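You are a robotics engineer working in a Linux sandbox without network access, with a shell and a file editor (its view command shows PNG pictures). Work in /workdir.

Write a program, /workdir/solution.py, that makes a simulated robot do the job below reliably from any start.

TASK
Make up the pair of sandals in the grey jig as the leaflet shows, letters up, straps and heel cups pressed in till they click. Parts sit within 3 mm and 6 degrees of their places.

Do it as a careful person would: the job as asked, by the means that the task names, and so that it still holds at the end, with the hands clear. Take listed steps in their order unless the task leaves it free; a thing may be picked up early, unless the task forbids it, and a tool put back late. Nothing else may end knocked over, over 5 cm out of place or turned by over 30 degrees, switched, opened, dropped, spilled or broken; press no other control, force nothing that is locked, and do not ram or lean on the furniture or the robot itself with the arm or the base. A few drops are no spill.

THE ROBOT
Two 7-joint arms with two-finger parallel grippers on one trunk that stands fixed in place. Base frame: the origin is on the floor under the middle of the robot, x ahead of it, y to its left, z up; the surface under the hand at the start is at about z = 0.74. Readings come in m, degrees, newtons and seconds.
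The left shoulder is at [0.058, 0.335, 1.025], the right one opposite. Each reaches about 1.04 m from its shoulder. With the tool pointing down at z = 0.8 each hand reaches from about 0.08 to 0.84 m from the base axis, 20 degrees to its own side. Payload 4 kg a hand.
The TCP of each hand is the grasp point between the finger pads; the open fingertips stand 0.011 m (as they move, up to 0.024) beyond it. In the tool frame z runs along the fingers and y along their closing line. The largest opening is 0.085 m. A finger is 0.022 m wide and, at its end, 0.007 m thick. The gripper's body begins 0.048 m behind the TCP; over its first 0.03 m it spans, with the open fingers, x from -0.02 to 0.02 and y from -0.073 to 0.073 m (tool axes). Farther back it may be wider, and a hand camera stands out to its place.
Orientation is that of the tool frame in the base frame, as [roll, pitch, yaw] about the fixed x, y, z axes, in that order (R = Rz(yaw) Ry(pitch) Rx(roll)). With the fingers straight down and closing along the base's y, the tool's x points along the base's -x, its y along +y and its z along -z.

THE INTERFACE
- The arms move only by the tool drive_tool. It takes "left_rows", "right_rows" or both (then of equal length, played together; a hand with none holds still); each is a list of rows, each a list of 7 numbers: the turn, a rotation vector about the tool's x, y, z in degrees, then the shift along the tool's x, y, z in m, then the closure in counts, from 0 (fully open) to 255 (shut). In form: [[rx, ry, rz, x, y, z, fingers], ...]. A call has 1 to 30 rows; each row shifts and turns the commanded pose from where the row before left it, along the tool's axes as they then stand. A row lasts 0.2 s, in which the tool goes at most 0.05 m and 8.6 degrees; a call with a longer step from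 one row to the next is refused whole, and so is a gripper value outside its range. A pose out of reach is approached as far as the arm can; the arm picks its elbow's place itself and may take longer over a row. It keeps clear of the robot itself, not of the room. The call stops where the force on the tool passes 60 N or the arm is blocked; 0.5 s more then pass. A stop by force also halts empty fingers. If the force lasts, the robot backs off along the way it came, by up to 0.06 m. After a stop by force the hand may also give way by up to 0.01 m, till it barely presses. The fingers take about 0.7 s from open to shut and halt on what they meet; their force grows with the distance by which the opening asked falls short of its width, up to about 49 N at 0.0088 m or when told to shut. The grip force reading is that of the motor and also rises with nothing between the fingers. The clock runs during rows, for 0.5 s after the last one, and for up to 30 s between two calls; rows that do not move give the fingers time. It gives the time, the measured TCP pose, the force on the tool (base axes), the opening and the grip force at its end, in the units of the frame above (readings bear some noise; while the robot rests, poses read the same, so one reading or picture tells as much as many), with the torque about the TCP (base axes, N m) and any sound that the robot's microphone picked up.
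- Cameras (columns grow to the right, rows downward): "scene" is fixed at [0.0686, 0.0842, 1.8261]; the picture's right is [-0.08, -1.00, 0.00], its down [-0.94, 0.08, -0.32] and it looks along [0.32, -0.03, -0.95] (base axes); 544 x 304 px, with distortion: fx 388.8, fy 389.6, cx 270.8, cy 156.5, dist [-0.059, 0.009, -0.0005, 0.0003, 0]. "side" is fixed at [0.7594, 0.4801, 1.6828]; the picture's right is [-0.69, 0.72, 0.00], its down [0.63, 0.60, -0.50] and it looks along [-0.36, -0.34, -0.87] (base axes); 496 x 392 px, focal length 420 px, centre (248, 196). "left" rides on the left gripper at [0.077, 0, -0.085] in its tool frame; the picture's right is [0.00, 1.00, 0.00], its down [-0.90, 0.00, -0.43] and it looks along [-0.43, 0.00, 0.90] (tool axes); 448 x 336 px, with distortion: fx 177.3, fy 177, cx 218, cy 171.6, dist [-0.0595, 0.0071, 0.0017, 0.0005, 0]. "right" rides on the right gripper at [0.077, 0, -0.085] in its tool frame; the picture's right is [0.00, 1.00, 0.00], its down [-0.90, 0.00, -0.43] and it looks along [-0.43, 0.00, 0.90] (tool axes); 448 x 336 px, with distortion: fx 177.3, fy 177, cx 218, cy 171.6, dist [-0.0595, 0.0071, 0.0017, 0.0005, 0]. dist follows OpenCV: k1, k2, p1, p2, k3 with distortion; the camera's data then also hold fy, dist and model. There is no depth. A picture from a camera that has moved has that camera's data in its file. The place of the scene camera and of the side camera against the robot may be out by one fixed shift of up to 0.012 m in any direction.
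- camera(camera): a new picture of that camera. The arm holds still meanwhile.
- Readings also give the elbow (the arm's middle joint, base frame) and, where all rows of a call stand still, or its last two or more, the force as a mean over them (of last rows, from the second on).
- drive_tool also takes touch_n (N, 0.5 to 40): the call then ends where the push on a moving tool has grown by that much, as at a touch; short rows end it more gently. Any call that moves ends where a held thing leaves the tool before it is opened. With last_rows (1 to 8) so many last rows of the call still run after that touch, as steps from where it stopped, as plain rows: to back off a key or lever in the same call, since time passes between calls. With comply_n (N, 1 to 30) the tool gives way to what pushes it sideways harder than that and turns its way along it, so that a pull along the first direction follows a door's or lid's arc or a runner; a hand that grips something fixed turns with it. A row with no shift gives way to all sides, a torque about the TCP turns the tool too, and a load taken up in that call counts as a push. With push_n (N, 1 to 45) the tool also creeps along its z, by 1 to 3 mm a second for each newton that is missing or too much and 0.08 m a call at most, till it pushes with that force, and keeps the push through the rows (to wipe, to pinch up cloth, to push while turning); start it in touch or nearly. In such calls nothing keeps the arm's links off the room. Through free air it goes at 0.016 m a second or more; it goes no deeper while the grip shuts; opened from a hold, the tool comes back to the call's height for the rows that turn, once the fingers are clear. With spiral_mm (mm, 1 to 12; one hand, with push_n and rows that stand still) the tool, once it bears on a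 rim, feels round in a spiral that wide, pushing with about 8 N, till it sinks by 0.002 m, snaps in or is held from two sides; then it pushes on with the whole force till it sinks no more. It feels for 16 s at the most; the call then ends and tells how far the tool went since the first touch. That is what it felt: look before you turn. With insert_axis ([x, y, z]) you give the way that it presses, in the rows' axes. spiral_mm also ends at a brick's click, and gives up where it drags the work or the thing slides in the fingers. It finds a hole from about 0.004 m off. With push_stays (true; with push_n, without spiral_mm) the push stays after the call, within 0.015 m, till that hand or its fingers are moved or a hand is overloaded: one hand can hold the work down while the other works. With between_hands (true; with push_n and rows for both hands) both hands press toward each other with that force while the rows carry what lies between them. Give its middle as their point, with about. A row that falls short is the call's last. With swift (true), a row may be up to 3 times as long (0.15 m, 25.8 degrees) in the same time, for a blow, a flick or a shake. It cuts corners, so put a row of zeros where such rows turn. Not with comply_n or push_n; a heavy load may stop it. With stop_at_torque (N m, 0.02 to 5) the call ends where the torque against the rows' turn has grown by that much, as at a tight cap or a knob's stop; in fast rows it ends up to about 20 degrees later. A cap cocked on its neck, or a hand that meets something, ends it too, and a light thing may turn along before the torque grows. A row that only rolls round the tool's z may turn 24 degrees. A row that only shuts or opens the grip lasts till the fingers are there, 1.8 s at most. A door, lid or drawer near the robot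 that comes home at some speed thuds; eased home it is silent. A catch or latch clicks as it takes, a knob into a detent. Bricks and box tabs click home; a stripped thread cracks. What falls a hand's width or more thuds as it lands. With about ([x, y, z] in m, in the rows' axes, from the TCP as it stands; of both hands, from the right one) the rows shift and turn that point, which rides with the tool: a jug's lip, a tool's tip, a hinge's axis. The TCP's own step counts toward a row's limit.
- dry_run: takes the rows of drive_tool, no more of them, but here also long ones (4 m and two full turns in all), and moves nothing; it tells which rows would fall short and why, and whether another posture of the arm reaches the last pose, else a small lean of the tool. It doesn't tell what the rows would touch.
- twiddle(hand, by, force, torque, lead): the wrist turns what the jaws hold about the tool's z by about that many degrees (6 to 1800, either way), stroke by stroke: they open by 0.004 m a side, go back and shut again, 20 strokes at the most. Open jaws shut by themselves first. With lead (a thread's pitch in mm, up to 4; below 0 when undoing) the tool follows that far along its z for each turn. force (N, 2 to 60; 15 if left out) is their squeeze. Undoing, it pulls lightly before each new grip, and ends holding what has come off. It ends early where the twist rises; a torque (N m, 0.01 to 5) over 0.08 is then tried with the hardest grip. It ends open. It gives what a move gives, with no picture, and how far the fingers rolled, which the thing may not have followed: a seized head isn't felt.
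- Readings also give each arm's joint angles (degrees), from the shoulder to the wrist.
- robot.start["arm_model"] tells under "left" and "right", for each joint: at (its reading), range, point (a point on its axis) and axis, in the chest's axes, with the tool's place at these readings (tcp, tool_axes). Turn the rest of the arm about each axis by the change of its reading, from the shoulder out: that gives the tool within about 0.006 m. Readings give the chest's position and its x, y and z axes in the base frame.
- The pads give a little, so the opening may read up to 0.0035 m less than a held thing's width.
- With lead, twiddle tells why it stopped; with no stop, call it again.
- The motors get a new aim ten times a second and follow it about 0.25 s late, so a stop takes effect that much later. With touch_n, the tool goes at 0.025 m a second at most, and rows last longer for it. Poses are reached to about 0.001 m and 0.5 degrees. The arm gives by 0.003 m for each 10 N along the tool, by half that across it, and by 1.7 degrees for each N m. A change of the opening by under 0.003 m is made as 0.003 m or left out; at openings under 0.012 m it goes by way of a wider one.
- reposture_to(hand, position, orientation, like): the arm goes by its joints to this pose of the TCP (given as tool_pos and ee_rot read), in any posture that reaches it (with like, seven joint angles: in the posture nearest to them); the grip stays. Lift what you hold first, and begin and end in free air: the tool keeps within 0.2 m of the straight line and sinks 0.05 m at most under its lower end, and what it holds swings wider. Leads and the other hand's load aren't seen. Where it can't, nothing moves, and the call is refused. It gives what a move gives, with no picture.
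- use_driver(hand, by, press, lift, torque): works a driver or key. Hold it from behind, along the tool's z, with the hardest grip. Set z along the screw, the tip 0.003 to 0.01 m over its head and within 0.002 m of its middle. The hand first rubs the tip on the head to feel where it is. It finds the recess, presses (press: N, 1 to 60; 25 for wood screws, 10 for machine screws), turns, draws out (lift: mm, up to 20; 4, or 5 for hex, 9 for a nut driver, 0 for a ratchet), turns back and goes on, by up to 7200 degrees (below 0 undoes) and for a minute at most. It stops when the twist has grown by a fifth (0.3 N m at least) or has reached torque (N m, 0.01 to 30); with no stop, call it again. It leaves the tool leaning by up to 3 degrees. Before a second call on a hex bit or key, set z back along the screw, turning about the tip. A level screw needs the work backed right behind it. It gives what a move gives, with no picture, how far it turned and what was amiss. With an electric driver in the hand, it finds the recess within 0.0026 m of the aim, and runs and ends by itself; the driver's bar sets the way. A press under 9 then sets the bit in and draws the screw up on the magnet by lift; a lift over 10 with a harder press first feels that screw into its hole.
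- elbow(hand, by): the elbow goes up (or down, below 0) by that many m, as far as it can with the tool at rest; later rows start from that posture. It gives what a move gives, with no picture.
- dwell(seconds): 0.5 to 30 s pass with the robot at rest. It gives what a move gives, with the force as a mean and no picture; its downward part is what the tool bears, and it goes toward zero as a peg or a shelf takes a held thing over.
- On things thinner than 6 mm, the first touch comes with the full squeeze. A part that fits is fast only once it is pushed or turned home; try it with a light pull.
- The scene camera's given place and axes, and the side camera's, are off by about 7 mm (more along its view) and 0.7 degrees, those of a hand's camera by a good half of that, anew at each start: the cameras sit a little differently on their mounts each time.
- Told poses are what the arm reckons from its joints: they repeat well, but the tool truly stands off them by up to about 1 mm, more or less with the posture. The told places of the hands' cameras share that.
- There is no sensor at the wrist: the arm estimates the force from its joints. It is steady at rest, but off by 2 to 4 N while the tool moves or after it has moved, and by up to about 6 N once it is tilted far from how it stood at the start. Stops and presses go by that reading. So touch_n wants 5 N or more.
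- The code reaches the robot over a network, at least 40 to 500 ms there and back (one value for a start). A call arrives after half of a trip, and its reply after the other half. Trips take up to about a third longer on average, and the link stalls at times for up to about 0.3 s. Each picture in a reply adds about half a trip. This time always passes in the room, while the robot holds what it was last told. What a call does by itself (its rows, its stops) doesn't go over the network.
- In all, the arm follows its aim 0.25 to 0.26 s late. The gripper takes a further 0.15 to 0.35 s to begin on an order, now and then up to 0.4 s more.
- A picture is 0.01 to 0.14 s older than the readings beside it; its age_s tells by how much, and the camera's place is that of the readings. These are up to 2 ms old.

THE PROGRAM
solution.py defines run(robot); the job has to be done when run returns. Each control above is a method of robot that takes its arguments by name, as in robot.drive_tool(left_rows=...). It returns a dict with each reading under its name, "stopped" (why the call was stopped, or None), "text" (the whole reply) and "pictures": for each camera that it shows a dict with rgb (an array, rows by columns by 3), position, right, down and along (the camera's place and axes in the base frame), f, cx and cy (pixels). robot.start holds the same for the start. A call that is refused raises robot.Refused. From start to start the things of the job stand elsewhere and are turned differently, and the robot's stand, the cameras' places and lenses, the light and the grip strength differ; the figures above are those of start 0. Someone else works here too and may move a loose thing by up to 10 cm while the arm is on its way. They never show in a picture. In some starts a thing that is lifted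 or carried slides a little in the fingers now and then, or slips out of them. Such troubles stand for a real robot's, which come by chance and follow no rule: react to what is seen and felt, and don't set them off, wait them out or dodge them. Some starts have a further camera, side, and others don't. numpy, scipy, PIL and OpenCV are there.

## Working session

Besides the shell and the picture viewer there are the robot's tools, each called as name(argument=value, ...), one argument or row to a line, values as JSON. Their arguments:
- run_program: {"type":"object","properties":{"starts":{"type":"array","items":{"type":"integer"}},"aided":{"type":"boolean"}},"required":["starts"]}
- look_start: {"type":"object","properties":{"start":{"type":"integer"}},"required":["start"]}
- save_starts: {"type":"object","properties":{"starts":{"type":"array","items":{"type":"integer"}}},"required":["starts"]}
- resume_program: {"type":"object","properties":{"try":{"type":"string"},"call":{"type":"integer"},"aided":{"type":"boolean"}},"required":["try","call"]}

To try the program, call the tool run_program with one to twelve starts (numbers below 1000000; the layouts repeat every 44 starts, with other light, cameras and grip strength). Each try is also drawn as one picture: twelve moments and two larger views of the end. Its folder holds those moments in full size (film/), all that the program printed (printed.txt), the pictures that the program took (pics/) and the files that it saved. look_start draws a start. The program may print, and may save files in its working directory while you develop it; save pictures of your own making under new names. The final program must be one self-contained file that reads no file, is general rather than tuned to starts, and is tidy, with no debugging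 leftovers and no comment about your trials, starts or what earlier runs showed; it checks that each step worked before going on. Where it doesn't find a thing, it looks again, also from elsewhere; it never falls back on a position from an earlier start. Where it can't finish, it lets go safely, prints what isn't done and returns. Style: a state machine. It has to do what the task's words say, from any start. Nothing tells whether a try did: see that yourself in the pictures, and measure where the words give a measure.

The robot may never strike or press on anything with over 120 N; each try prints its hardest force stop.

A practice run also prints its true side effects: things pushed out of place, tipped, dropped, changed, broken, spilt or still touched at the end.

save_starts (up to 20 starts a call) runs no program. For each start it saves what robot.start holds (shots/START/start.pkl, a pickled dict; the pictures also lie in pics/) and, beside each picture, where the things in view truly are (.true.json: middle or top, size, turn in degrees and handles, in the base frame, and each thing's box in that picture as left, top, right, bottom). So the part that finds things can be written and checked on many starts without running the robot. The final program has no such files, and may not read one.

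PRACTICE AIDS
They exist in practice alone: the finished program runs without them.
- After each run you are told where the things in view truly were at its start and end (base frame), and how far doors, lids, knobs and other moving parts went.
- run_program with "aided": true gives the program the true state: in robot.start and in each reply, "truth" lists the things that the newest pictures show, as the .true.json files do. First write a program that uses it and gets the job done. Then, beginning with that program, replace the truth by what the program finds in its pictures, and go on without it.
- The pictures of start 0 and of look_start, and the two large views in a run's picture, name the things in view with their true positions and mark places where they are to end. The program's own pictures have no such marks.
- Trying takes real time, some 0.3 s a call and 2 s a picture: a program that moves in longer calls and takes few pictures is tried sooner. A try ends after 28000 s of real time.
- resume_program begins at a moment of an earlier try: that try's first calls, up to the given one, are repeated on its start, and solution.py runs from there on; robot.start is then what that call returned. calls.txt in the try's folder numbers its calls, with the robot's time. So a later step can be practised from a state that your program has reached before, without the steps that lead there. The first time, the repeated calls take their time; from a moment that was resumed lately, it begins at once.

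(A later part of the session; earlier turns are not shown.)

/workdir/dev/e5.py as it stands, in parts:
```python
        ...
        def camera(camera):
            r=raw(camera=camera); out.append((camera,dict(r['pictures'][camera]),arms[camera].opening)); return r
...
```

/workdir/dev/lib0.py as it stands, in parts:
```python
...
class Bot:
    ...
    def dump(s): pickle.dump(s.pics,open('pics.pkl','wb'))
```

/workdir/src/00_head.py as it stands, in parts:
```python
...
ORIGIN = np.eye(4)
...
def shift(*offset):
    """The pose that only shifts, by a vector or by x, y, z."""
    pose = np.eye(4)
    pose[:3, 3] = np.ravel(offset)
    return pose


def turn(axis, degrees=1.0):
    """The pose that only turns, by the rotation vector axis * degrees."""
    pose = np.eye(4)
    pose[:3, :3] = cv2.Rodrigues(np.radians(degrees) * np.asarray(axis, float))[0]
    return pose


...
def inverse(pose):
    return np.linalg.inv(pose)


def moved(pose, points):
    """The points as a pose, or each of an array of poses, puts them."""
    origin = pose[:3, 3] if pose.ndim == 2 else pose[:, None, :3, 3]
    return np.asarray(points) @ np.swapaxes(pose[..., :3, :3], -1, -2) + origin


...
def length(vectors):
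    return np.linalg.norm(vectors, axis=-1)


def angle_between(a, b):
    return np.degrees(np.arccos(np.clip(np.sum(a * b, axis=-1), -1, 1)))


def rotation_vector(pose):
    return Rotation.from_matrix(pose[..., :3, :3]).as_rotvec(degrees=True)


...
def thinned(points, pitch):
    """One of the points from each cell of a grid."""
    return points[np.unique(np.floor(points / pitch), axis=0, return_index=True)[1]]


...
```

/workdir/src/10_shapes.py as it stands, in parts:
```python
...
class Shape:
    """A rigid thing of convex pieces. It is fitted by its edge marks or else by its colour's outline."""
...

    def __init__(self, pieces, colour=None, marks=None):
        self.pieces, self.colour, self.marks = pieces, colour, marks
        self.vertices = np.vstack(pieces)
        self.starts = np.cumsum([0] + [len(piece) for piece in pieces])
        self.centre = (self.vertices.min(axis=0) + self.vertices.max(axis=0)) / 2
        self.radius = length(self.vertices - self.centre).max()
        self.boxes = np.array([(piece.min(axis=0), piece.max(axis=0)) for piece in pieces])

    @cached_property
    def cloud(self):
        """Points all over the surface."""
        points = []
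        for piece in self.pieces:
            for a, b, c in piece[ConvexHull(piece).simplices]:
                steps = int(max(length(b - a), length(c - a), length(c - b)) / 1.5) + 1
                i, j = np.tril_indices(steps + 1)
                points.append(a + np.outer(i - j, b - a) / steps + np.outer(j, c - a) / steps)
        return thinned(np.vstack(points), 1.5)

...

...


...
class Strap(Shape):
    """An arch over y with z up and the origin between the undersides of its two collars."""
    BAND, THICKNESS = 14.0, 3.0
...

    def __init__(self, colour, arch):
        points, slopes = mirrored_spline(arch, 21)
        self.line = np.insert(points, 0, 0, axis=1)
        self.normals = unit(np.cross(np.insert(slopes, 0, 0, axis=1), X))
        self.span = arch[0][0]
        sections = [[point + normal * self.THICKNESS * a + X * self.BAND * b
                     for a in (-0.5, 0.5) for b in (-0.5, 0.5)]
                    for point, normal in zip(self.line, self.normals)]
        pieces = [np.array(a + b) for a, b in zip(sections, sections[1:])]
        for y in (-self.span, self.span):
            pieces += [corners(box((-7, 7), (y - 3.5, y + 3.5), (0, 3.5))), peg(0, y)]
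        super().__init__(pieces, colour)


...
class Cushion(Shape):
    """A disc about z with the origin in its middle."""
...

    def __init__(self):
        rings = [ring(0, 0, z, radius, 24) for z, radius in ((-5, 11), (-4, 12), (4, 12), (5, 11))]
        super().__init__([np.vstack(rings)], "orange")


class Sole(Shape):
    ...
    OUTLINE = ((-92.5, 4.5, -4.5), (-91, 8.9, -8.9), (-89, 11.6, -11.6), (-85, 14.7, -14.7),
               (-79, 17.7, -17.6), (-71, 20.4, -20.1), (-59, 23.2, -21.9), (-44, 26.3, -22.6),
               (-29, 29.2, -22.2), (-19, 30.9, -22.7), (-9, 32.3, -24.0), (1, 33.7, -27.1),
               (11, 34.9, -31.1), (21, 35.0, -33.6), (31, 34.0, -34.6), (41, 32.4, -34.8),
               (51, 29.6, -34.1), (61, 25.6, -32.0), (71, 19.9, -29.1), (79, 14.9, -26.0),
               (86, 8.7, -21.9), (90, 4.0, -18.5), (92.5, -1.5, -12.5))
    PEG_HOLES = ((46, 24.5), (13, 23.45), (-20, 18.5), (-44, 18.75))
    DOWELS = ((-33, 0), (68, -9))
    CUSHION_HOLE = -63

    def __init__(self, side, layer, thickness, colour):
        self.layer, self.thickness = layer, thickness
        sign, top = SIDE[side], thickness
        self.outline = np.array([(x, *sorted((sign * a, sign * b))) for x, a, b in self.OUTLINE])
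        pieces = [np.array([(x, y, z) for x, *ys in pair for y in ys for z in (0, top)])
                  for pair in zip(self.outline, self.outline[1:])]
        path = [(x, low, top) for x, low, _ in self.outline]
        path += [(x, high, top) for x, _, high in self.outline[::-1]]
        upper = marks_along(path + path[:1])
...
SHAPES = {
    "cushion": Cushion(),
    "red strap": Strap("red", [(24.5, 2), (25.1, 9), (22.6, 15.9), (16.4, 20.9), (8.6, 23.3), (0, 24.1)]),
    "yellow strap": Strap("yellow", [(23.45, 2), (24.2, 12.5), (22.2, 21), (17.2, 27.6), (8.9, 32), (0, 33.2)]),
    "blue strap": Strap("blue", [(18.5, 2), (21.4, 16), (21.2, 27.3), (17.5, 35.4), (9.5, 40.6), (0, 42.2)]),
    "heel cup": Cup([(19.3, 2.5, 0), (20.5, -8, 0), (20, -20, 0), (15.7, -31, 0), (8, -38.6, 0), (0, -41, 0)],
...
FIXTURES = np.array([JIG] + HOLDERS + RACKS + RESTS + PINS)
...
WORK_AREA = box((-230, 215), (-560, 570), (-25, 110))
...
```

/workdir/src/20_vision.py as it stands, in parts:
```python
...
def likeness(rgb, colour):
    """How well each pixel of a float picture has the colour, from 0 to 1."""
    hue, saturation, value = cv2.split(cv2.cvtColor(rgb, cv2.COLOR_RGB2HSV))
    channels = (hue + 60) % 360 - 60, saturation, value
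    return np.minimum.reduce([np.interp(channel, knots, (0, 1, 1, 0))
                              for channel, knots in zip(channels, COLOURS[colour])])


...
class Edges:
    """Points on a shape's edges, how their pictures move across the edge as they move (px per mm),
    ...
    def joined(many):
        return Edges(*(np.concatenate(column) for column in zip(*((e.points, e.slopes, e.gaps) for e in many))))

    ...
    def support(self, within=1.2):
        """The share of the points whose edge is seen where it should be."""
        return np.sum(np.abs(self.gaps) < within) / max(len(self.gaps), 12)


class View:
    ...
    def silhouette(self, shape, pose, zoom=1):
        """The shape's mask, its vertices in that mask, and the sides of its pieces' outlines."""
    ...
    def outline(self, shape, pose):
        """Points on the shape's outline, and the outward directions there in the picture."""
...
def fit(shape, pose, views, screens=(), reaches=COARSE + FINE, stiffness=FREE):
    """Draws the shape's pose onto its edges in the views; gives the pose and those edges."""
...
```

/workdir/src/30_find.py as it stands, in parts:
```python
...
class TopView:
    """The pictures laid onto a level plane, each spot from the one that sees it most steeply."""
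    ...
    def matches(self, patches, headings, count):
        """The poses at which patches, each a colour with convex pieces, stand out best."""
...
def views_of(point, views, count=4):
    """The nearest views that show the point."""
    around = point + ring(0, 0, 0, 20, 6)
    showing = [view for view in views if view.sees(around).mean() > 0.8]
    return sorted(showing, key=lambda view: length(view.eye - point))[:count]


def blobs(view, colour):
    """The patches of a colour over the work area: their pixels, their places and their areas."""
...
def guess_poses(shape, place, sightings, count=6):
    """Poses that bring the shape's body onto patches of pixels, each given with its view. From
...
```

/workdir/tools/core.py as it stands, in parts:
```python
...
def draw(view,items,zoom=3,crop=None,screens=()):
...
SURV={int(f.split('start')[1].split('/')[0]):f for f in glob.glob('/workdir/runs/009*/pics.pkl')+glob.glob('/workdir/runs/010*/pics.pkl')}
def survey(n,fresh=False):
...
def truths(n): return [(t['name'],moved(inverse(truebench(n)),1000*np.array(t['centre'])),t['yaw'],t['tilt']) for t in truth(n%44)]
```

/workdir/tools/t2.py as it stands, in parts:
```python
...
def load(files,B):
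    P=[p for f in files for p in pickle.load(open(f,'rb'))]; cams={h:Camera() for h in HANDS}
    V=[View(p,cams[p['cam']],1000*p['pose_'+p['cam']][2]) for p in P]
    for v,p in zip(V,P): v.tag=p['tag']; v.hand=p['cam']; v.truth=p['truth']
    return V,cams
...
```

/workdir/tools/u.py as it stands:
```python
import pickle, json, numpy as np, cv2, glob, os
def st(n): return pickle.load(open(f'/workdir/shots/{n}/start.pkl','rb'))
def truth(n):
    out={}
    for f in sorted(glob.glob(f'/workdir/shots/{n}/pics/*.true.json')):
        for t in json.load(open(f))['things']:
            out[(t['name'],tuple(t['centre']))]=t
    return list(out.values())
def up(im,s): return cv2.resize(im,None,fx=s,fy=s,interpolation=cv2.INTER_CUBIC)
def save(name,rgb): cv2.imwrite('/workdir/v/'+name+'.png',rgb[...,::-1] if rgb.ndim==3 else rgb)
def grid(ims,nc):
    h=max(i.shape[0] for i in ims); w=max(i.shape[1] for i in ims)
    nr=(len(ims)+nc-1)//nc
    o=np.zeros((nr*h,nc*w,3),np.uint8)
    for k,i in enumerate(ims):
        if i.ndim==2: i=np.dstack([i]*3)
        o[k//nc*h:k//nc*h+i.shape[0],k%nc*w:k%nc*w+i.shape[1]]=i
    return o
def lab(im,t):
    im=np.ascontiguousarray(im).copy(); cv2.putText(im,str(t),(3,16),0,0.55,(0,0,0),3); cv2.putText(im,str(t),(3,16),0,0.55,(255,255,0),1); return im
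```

View /workdir/v/a.png

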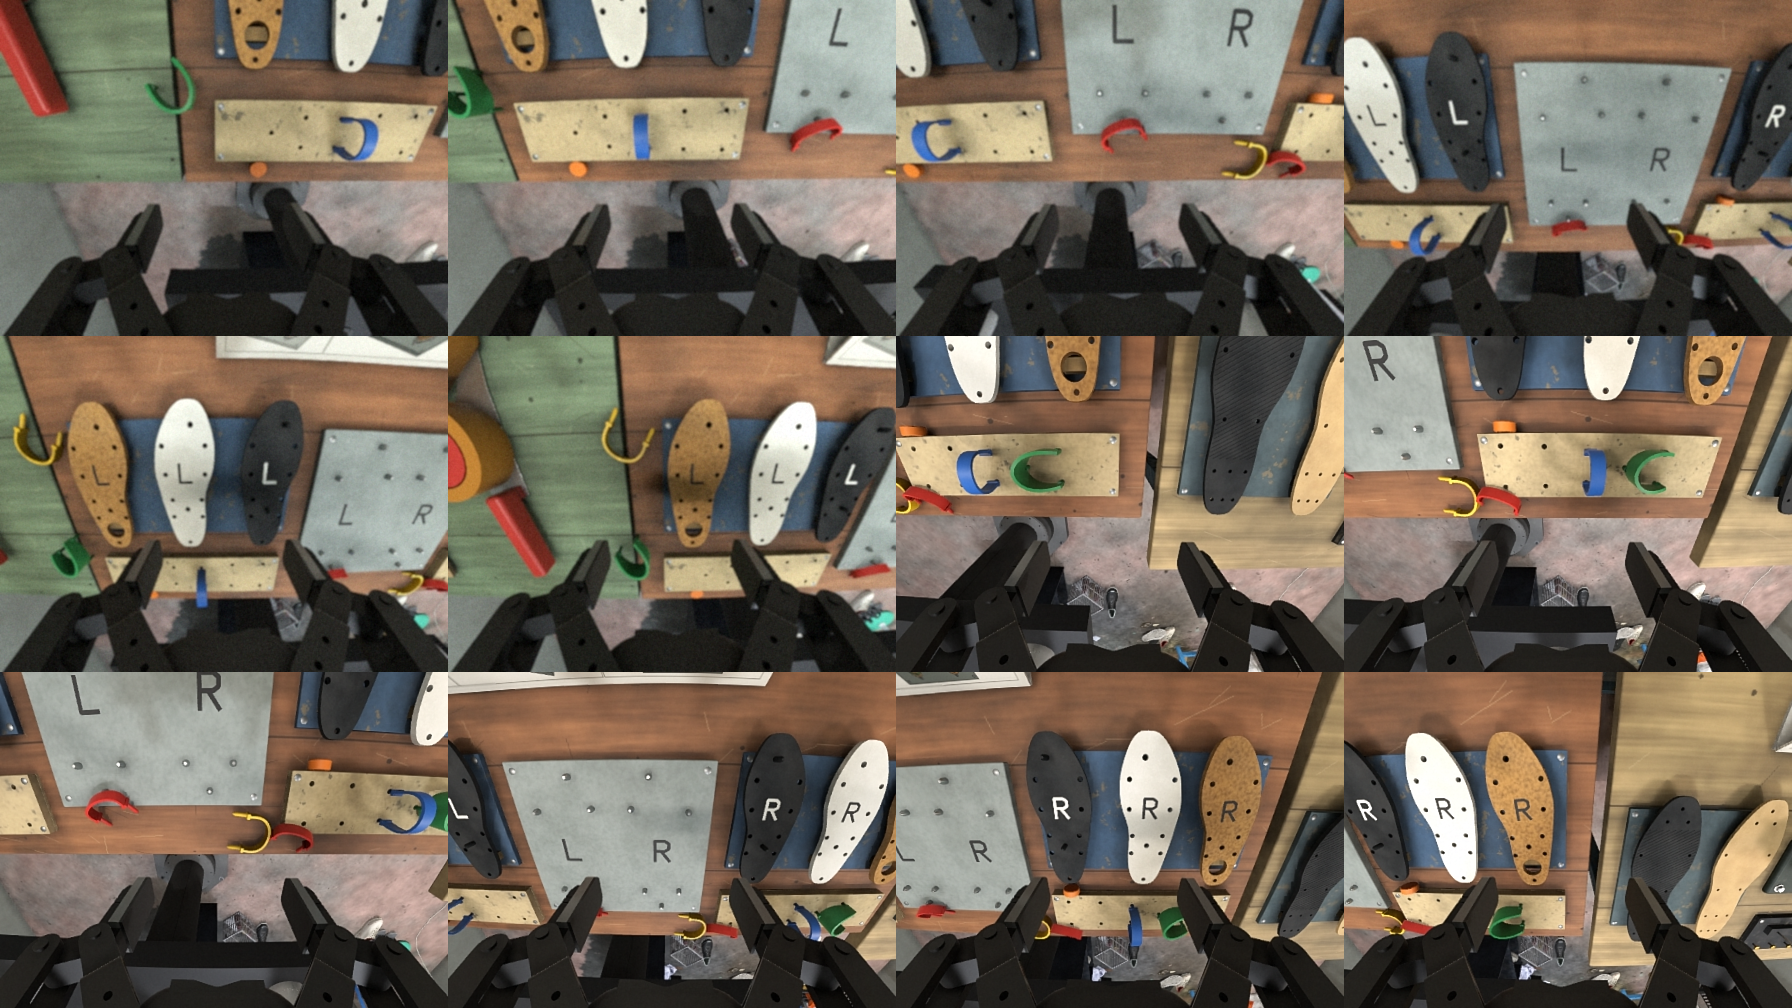

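```bash
cd /workdir; python3 - <<'EOF'
s=open('src/10_shapes.py').read()
s=s.replace('''colour's outline."""

''','''colour's outline."""
    symmetries = np.array([ORIGIN])

''')
s=s.replace('''        return thinned(np.vstack(points), 1.5)
''','''        return thinned(np.vstack(points), 1.5)

    def twin(self, pose, like):
        """Of the poses in which the thing looks just as in this one, the nearest to another."""
        twins = pose @ self.symmetries
        return twins[np.sum(twins[:, :3, :3] * like[:3, :3], axis=(1, 2)).argmax()]

    def difference(self, pose, other):
        """The distance and the angle between two poses."""
        change = inverse(other) @ self.twin(pose, other)
        return length(moved(change, self.centre) - self.centre), length(rotation_vector(change))
''')
s=s.replace('''    BAND, THICKNESS = 14.0, 3.0
''','''    BAND, THICKNESS = 14.0, 3.0
    symmetries = np.array([ORIGIN, turn(Z, 180)])
''')
s=s.replace('''origin in its middle."""

''','''origin in its middle."""
    symmetries = np.array([turn(X, flip) @ turn(Z, spin) for flip in (0, 180) for spin in range(0, 360, 15)])

''')
open('src/10_shapes.py','w').write(s)
EOF
cat > src/35_scene.py <<'EOF'
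@dataclass(eq=False)
class Part:
    name: str
    pose: np.ndarray
    fitted: bool = False

    @property
    def shape(self):
        return SHAPES[self.name]

    @property
    def centre(self):
        return moved(self.pose, self.shape.centre)


class Scene:
    """The parts whose places are known."""

    def __init__(self):
        self.parts = []

    def screens(self, point, but=None):
        """What may hide something at the point."""
        near = [(part.pose, part.shape.boxes) for part in self.parts
                if part is not but and length(part.centre - point) < part.shape.radius + 70]
        return [(pose, boxes + [[0.7], [-0.7]]) for pose, boxes in [(ORIGIN, FIXTURES), *near]]

    def best_fit(self, shape, guesses, views, but=None):
        """The best pose that the guesses lead to, and the share of its edges that is seen."""
        best = None, 0
        for guess in guesses:
            place = moved(guess, shape.centre)
            showing = views_of(place, views)
            if showing:
                pose, edges = fit(shape, guess, showing, self.screens(place, but))
                best = max(best, (pose, edges.support()), key=lambda result: result[1])
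        return best

    def coloured_things(self, shape, views):
        """Yields the best fit of the shape to each patch of its colour that no known part explains."""
        patches = [(view, *blob) for view in views for blob in blobs(view, shape.colour)]
        tried = [part.centre for part in self.parts if part.shape is shape]
        for view, _, place, area in sorted(patches, key=lambda patch: length(patch[0].eye - patch[2])):
            if 100 < area < 3.5 * shape.radius ** 2 and all(length(place - other) > shape.radius for other in tried):
                tried.append(place)
                sightings = []
                for other in views_of(place, views):
                    near = [pixels for seer, pixels, spot, _ in patches
                            if seer is other and length(spot - place) < shape.radius + 10]
                    sightings += [(other, np.vstack(near))] if near else []
                if len(sightings) > 1:
                    yield self.best_fit(shape, guess_poses(shape, place, sightings), views)

    def soles(self, shape, views):
        """Yields the best fit of a sole to each of the places that look most like it."""
        top_view = TopView(views, WORK_AREA, 24, 3)
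        for guess in top_view.matches([(shape.colour, shape.pieces)], np.arange(0, 360, 6), 3):
            yield self.best_fit(shape, [guess @ shift(0, 0, -4) @ turn(X, roll) for roll in (0, 20, -20)], views)


EOF
cd tools; cat > t6.py <<'EOF'
from core import *
for n in [int(a) for a in sys.argv[1:]] or sorted(SURV):
    V,c=survey(n); S=Scene(); T=truths(n); print('==',n)
    for name,sh in SHAPES.items():
        t=time.time(); out=[]
        for pose,s in (S.soles if isinstance(sh,Sole) else S.coloured_things)(sh,V):
            if pose is None: continue
            cen=moved(pose,sh.centre); tt=min([x for x in T if name.split()[-1] in x[0] and ('strap' not in name or name in x[0])],key=lambda x:length(x[1]-cen)); d=length(tt[1]-cen)
            extra=''
            if isinstance(sh,Sole): extra=' L%.2f'%Edges.joined([v.edges(Shape(sh.pieces,None,sh.letter),pose,2) for v in views_of(cen,V)]).support()+('' if tt[0][0]==name[0] else ' WRONG')
            out.append(('%.2f d%.1f t%+.0f'%(s,d,min((angle_between(pose[:3,2]*k,Z)-tt[3] for k in((1,-1) if name=='cushion' else(1,))),key=abs)) if d<20 else 'FALSE %.2f %s'%(s,cen.round()))+extra)
        print(' ',name,'(%.1fs)'%(time.time()-t),' | '.join(out))
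EOF
python3 t6.py 28 12 40
```

```text
== 28
  cushion (1.8s) 0.82 d1.3 t+2 | 0.78 d1.4 t+8 | 0.79 d1.0 t+3
  red strap (2.1s) 0.93 d1.0 t+0 | 0.82 d0.9 t-1
  yellow strap (3.4s) 0.74 d1.4 t+1 | 0.53 d3.1 t-4 | FALSE 0.14 [ -93. -249.   -2.] | FALSE 0.16 [ -71. -380.    8.]
  blue strap (5.4s) 0.77 d0.1 t+0 | 0.58 d0.9 t+2 | 0.58 d0.9 t+2 | 0.58 d0.9 t+2 | 0.57 d0.6 t+3
  heel cup (2.4s) 0.83 d0.5 t+2 | 0.78 d0.6 t+3
  left outsole (1.1s) 0.96 d0.5 t+0 L1.00 | FALSE 0.61 [ -10. -533.   30.] L0.69 WRONG | FALSE 0.53 [ -75. -535.   34.] L0.46 WRONG
  right outsole (1.2s) 0.99 d0.2 t+0 L1.00 | FALSE 0.61 [ -13. -537.   29.] L0.41 | 0.60 d2.1 t+7 L0.54 WRONG
  left midsole (1.4s) 0.96 d0.7 t+1 L1.00 | 0.66 d0.4 t+0 L0.65 WRONG | FALSE 0.29 [ 105. -284.   23.] L0.00 WRONG
  right midsole (1.5s) 0.99 d0.5 t+0 L1.00 | 0.62 d0.6 t+1 L0.44 WRONG | FALSE 0.42 [ 109. -292.   23.] L0.00
  left footbed (1.1s) 0.95 d0.7 t+1 L1.00 | 0.74 d0.8 t+0 L0.77 WRONG | FALSE 0.40 [109. 393.  23.] L0.29
  right footbed (1.1s) 0.99 d0.7 t+0 L1.00 | 0.67 d0.7 t+0 L0.49 WRONG | FALSE 0.30 [111. 386.  22.] L0.21 WRONG
== 12
  cushion (2.9s) 0.80 d1.2 t+0 | 0.66 d0.7 t+3 | 0.67 d0.7 t+14 | 0.80 d1.3 t+2 | 0.80 d1.3 t+1
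  red strap (3.9s) 0.81 d1.7 t-1 | 0.74 d1.0 t-1 | 0.70 d1.0 t-0 | 0.72 d1.1 t-0
  yellow strap (3.8s) 0.73 d1.1 t-0 | 0.55 d1.1 t+1 | FALSE 0.15 [-56. 385.  26.] | 0.57 d1.1 t+1
  blue strap (4.7s) 0.58 d0.9 t+1 | 0.53 d0.3 t-0 | 0.59 d0.9 t+1 | 0.59 d0.9 t+1 | 0.52 d0.3 t-0
  heel cup (2.7s) 0.66 d0.6 t+3 | 0.59 d0.6 t+3 | 0.70 d0.7 t+3
  left outsole (1.0s) 0.93 d0.3 t+0 L1.00 | FALSE 0.54 [ -11. -534.   29.] L0.42 WRONG | FALSE 0.53 [ -79. -540.   24.] L0.36 WRONG
  right outsole (1.1s) 0.96 d0.6 t+0 L1.00 | FALSE 0.52 [ -10. -536.   31.] L0.19 | 0.53 d1.0 t+2 L0.54 WRONG
  left midsole (1.3s) 0.93 d0.6 t+0 L1.00 | 0.65 d0.5 t+0 L0.67 WRONG | FALSE 0.27 [ 101. -282.   24.] L0.00 WRONG
  right midsole (1.3s) 0.96 d0.6 t+1 L1.00 | 0.60 d0.4 t+0 L0.44 WRONG | FALSE 0.38 [ 103. -292.   22.] L0.00
  left footbed (1.0s) 0.99 d0.6 t+0 L1.00 | 0.68 d0.5 t+0 L0.68 WRONG | FALSE 0.44 [107. 392.  24.] L0.41
  right footbed (1.0s) 0.94 d0.5 t-0 L1.00 | 0.69 d0.8 t+0 L0.49 WRONG | FALSE 0.34 [102. 383.  24.] L0.24 WRONG
== 40
  cushion (1.2s) 0.93 d0.5 t+2 | 0.87 d1.1 t-2
  red strap (2.5s) 0.82 d0.4 t-1 | 0.72 d0.8 t+1 | 0.73 d0.9 t+1
  yellow strap (5.2s) 0.54 d1.3 t-1 | 0.53 d2.8 t+1 | FALSE 0.13 [ 39. 386.  25.] | FALSE 0.10 [ 70. 399.  22.] | FALSE 0.17 [-64. 377.  16.] | FALSE 0.22 [  55. -482.   17.] | 0.51 d0.8 t-2
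  blue strap (5.2s) 0.69 d0.9 t+2 | 0.71 d0.5 t+0 | 0.68 d0.9 t+2 | 0.71 d0.5 t+0 | 0.69 d0.9 t+2
  heel cup (2.8s) 0.66 d1.0 t+4 | 0.69 d1.0 t+6 | 0.41 d17.3 t+176
  left outsole (1.0s) 0.95 d0.8 t+0 L1.00 | FALSE 0.62 [ -11. -531.   32.] L0.62 WRONG | FALSE 0.56 [ -76. -540.   24.] L0.43 WRONG
  right outsole (1.1s) 0.94 d0.7 t+1 L1.00 | FALSE 0.59 [ -23. -537.   28.] L0.35 | FALSE 0.31 [-202.   19.   34.] L0.10 WRONG
  left midsole (1.3s) 0.97 d0.2 t+0 L1.00 | 0.64 d0.3 t+1 L0.68 WRONG | FALSE 0.45 [109. 278.  23.] L0.00
  right midsole (1.3s) 0.96 d0.5 t+0 L1.00 | 0.61 d0.2 t+0 L0.46 WRONG | FALSE 0.28 [107. 270.  22.] L0.00 WRONG
  left footbed (1.0s) 0.99 d0.5 t-0 L1.00 | 0.71 d0.4 t+0 L0.75 WRONG | FALSE 0.34 [ 108. -382.   26.] L0.20 WRONG
  right footbed (1.0s) 0.99 d0.5 t+0 L1.00 | 0.72 d0.4 t-0 L0.56 WRONG | FALSE 0.36 [105. 376.  27.] L0.22 WRONG
```

```bash
cd /workdir/tools; cat > t7.py <<'EOF'
from core import *
ims=[]
for n,name,near in [(28,'yellow strap',(-153,-113,7)),(12,'blue strap',(-112,-282,35)),(40,'yellow strap',(-86,152,16)),(40,'yellow strap',(-142,-36,7))]:
    V,c=survey(n); S=Scene(); sh=SHAPES[name]
    pose,s=max([r for r in S.coloured_things(sh,V) if r[0] is not None and length(moved(r[0],sh.centre)-near)<20],key=lambda r:r[1]); cen=moved(pose,sh.centre)
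    for v in views_of(cen,V):
        ims.append(draw(v,[(sh,pose)],4,230,S.screens(cen)))
        raw=v.raw; v.raw=(np.dstack([likeness(v.rgb*v.camera.gains,sh.colour)]*3)*255).astype(np.uint8); ims.append(draw(v,[(sh,pose)],4,230,S.screens(cen))); v.raw=raw
save('a',grid(ims,8))
EOF
python3 t7.py
```

```text
(no output)
```

View /workdir/v/a.png

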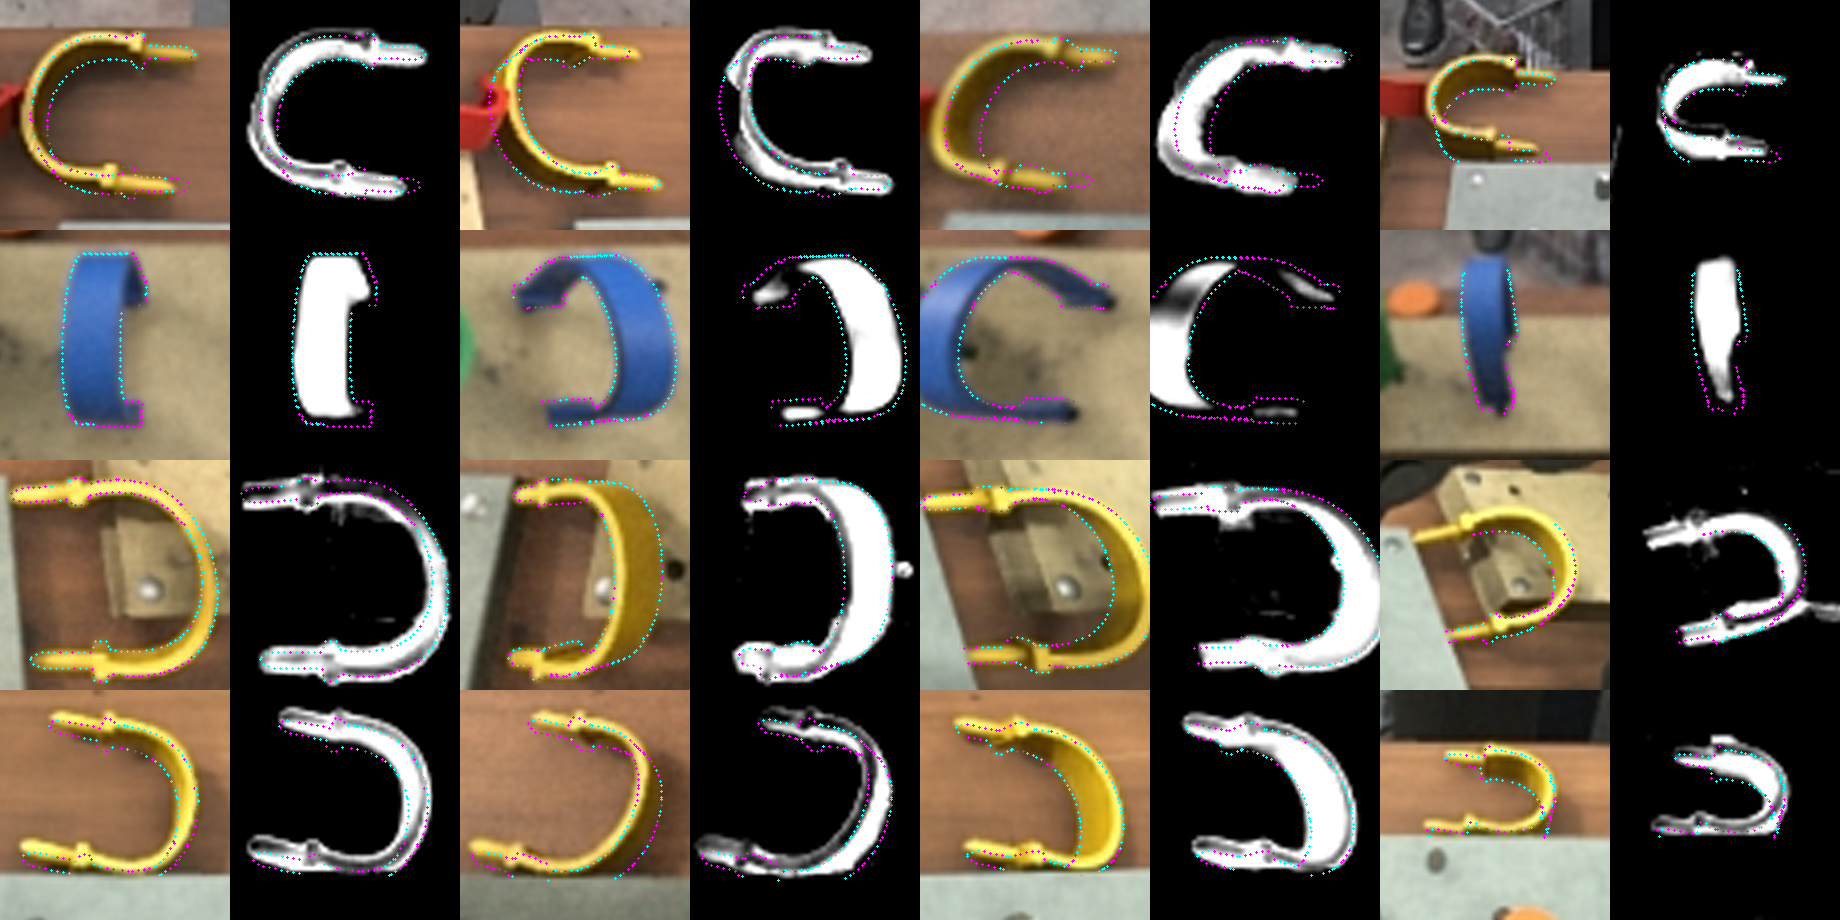

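```bash
cd /workdir; cat >> src/35_scene.py <<'EOF'
    def search(self, name, views):
        """Adds the parts of that name which show in the views, as far as any are missing."""
        shape = SHAPES[name]
        sole = isinstance(shape, Sole)
        if self.missing(name):
            fits = (self.soles if sole else self.coloured_things)(shape, views)
            for pose, support in sorted(fits, key=lambda result: -result[1]):
                if support > shape.least_support and self.missing(name):
                    found = Part(name, pose)
                    if all(length(found.centre - part.centre) > shape.radius * 0.8 for part in self.named(name)):
                        self.parts.append(found)

    def named(self, name):
        return [part for part in self.parts if part.name == name]

    def missing(self, name):
        return (1 if isinstance(SHAPES[name], Sole) else 2) - len(self.named(name))


EOF
python3 - <<'EOF'
s=open('/workdir/src/35_scene.py').read().replace('\n\n\n    def search','\n\n    def search'); open('/workdir/src/35_scene.py','w').write(s)
s=open('/workdir/src/10_shapes.py').read()
s=s.replace("    symmetries = np.array([ORIGIN])\n","    symmetries = np.array([ORIGIN])\n    least_support = 0.4\n").replace("    CUSHION_HOLE = -63\n","    CUSHION_HOLE = -63\n    least_support = 0.78\n")
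open('/workdir/src/10_shapes.py','w').write(s)
EOF
cd tools; cat > t8.py <<'EOF'
from core import *
import multiprocessing as mp
def one(n):
    V,c=survey(n); S=Scene(); T=truths(n); t=time.time()
    for name in list(SHAPES)[::-1]: S.search(name,V)
    out=[]
    for p in S.parts:
        tt=min([x for x in T if p.name.split()[-1] in x[0] and ('strap' not in p.name or p.name in x[0])],key=lambda x:length(x[1]-p.centre))
        s=Edges.joined([v.edges(p.shape,p.pose,2,S.screens(p.centre,p)) for v in views_of(p.centre,V)]).support(); d=length(tt[1]-p.centre); a=min((angle_between(p.pose[:3,2]*k,Z)-tt[3] for k in((1,-1) if p.name=='cushion' else(1,))),key=abs)
        if not isinstance(p.shape,Sole) or d>1.5 or s<.88: out.append('%s %.2f/%.1f/%+.0f'%(p.name[0],s,d,a))
    print(n,len(S.parts),'%.0fs'%(time.time()-t),' '.join(out),flush=True)
    pickle.dump([(p.name,p.pose) for p in S.parts],open(f'/workdir/dev/parts{n}.pkl','wb'))
cv2.setNumThreads(1)
with mp.Pool(2) as p: p.map(one,[int(a) for a in sys.argv[1:]] or sorted(SURV))
EOF
export OMP_NUM_THREADS=1 OPENBLAS_NUM_THREADS=1; python3 t8.py; cat > t9.py <<'EOF'
from core import *
D={}
for n in SURV:
    V,c=survey(n); S=Scene(); S.parts=[Part(*a) for a in pickle.load(open(f'/workdir/dev/parts{n}.pkl','rb'))]
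    for p in S.parts:
        for v in views_of(p.centre,V,3):
            m=v.silhouette(p.shape,p.pose)[0]; hsv=cv2.cvtColor(v.rgb*v.camera.gains/v.camera.gains.mean(),cv2.COLOR_RGB2HSV); k=lambda r:np.ones((r,r),np.uint8)
            D.setdefault((p.shape.colour,1),[]).append(hsv[(cv2.erode(m,k(3))*v.past_hand)>0]); D.setdefault((p.shape.colour,0),[]).append(hsv[((cv2.dilate(m,k(21))-cv2.dilate(m,k(5)))*v.past_hand)>0])
D={k:np.vstack(v) for k,v in D.items()}; bg=np.vstack([v for k,v in D.items() if not k[1]]); ims=[]
for c,(h0,h1) in dict(red=(-12,14),orange=(14,30),yellow=(34,60),green=(100,170),blue=(200,240)).items():
    r=[]
    for ax in(0,2):
        im=np.zeros((300,300,3))
        for ch,a in((1,D[c,1]),(0,bg),(2,D['cork',1])):
            h=(a[:,0]+60)%360-60
            if ax==2: sel=(h>h0)&(h<h1); x=a[sel,2]*299
            else: sel=(h>h0-15)&(h<h1+15)&(a[:,2]>.1); x=(h[sel]-h0+15)/(h1-h0+30)*299
            H=np.histogram2d(299-a[sel,1]*299,x,300,[[0,300],[0,300]])[0]; im[...,ch]=np.sqrt(cv2.GaussianBlur(H,(0,0),1.5)/len(a)*(4000 if ch else 20000))
        im[::30]+=.25
        if ax==2: im[:,::30]+=.25
        else:
            for t in range((h0-6)//10*10,h1+15,10): im[:,int((t-h0+15)/(h1-h0+30)*299)]+=.25
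        ims.append(lab((im.clip(0,1)*255).astype(np.uint8),c+(' S/V' if ax else ' S/H from %d'%(h0-15))))
save('a',grid(ims[::2]+ims[1::2],5))
EOF
python3 t9.py
```

```text
2 16 27s h 0.80/0.6/+2 h 0.77/0.7/+3 b 0.70/0.7/+1 b 0.59/0.1/-0 y 0.85/0.9/+0 y 0.80/1.2/+0 r 0.77/0.8/+0 r 0.73/0.9/-0 c 0.89/0.8/+2 c 0.74/1.3/-4
6 16 27s h 0.70/0.3/+3 h 0.63/0.5/+2 b 0.68/1.6/+7 b 0.59/0.2/+0 y 0.67/1.2/+0 y 0.50/2.9/-4 r 0.74/1.4/+0 r 0.74/1.3/-0 c 0.90/1.1/+5 c 0.84/0.3/-4
12 16 30s h 0.68/0.7/+3 h 0.61/0.6/+3 b 0.59/0.9/+1 b 0.53/0.3/-0 y 0.73/1.1/-0 y 0.57/1.1/+1 r 0.81/1.7/-1 r 0.74/1.0/-1 c 0.80/1.2/+0 c 0.67/0.7/+14
4 16 34s r 0.94/2.0/+0 h 0.77/0.5/+2 h 0.67/0.5/+3 b 0.82/0.8/+1 b 0.56/0.5/-1 y 0.91/0.8/-0 y 0.60/3.6/-8 r 0.85/1.1/+1 r 0.75/1.0/-1 c 0.94/0.9/+1 c 0.68/0.4/+10
14 16 27s h 0.83/0.4/+4 h 0.71/1.0/+2 b 0.67/0.2/+0 b 0.65/0.9/+2 y 0.88/0.5/-0 y 0.83/1.4/-0 r 0.91/1.8/-1 r 0.71/1.2/-3 c 0.85/0.9/+1 c 0.79/2.2/+2
22 16 28s h 0.67/0.5/+3 h 0.63/0.6/+3 b 0.69/1.0/+2 b 0.63/0.2/-0 y 0.95/1.0/+0 y 0.68/1.3/-1 r 0.80/1.2/+0 r 0.74/0.8/-0 c 0.61/0.7/+9 c 0.56/2.4/+3
17 16 28s h 0.75/0.6/+3 h 0.71/0.6/+2 b 0.70/0.3/+0 b 0.59/0.8/+1 y 0.70/0.9/-1 y 0.65/1.0/+1 r 0.68/1.4/-0 r 0.53/1.7/-1 c 0.81/1.0/+3 c 0.79/1.0/+2
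28 16 25s h 0.83/0.5/+2 h 0.78/0.6/+3 b 0.77/0.1/+0 b 0.58/0.9/+2 y 0.74/1.4/+1 y 0.54/3.1/-4 r 0.93/1.0/+0 r 0.84/0.9/-1 c 0.82/1.3/+2 c 0.79/1.0/+3
40 16 27s h 0.68/1.0/+6 h 0.66/1.0/+4 b 0.71/0.5/+0 b 0.69/0.9/+2 y 0.54/1.3/-1 y 0.53/2.8/+1 r 0.82/0.4/-1 r 0.73/0.9/+1 c 0.93/0.5/+2 c 0.87/1.1/-2
32 16 33s h 0.79/0.7/+3 h 0.73/0.6/+3 b 0.65/0.9/+1 b 0.65/0.2/+0 y 0.77/0.8/-0 y 0.61/0.6/+2 r 0.92/0.7/-0 r 0.72/1.0/+0 c 0.83/0.9/+3 c 0.58/3.1/+32
43 15 28s h 0.81/0.7/+3 h 0.72/1.3/+3 b 0.68/1.3/+1 b 0.66/0.2/-0 y 0.88/1.6/+0 y 0.64/1.1/+1 r 0.83/1.3/-1 c 0.73/0.5/+3 c 0.56/1.9/+22
39 16 28s h 0.80/0.5/+2 h 0.66/0.9/+4 b 0.78/0.7/+1 b 0.49/0.3/+1 y 0.74/1.0/+2 y 0.65/1.1/+0 r 0.82/0.9/-1 r 0.78/0.9/-0 c 0.83/0.6/+3 c 0.57/0.6/+14
```

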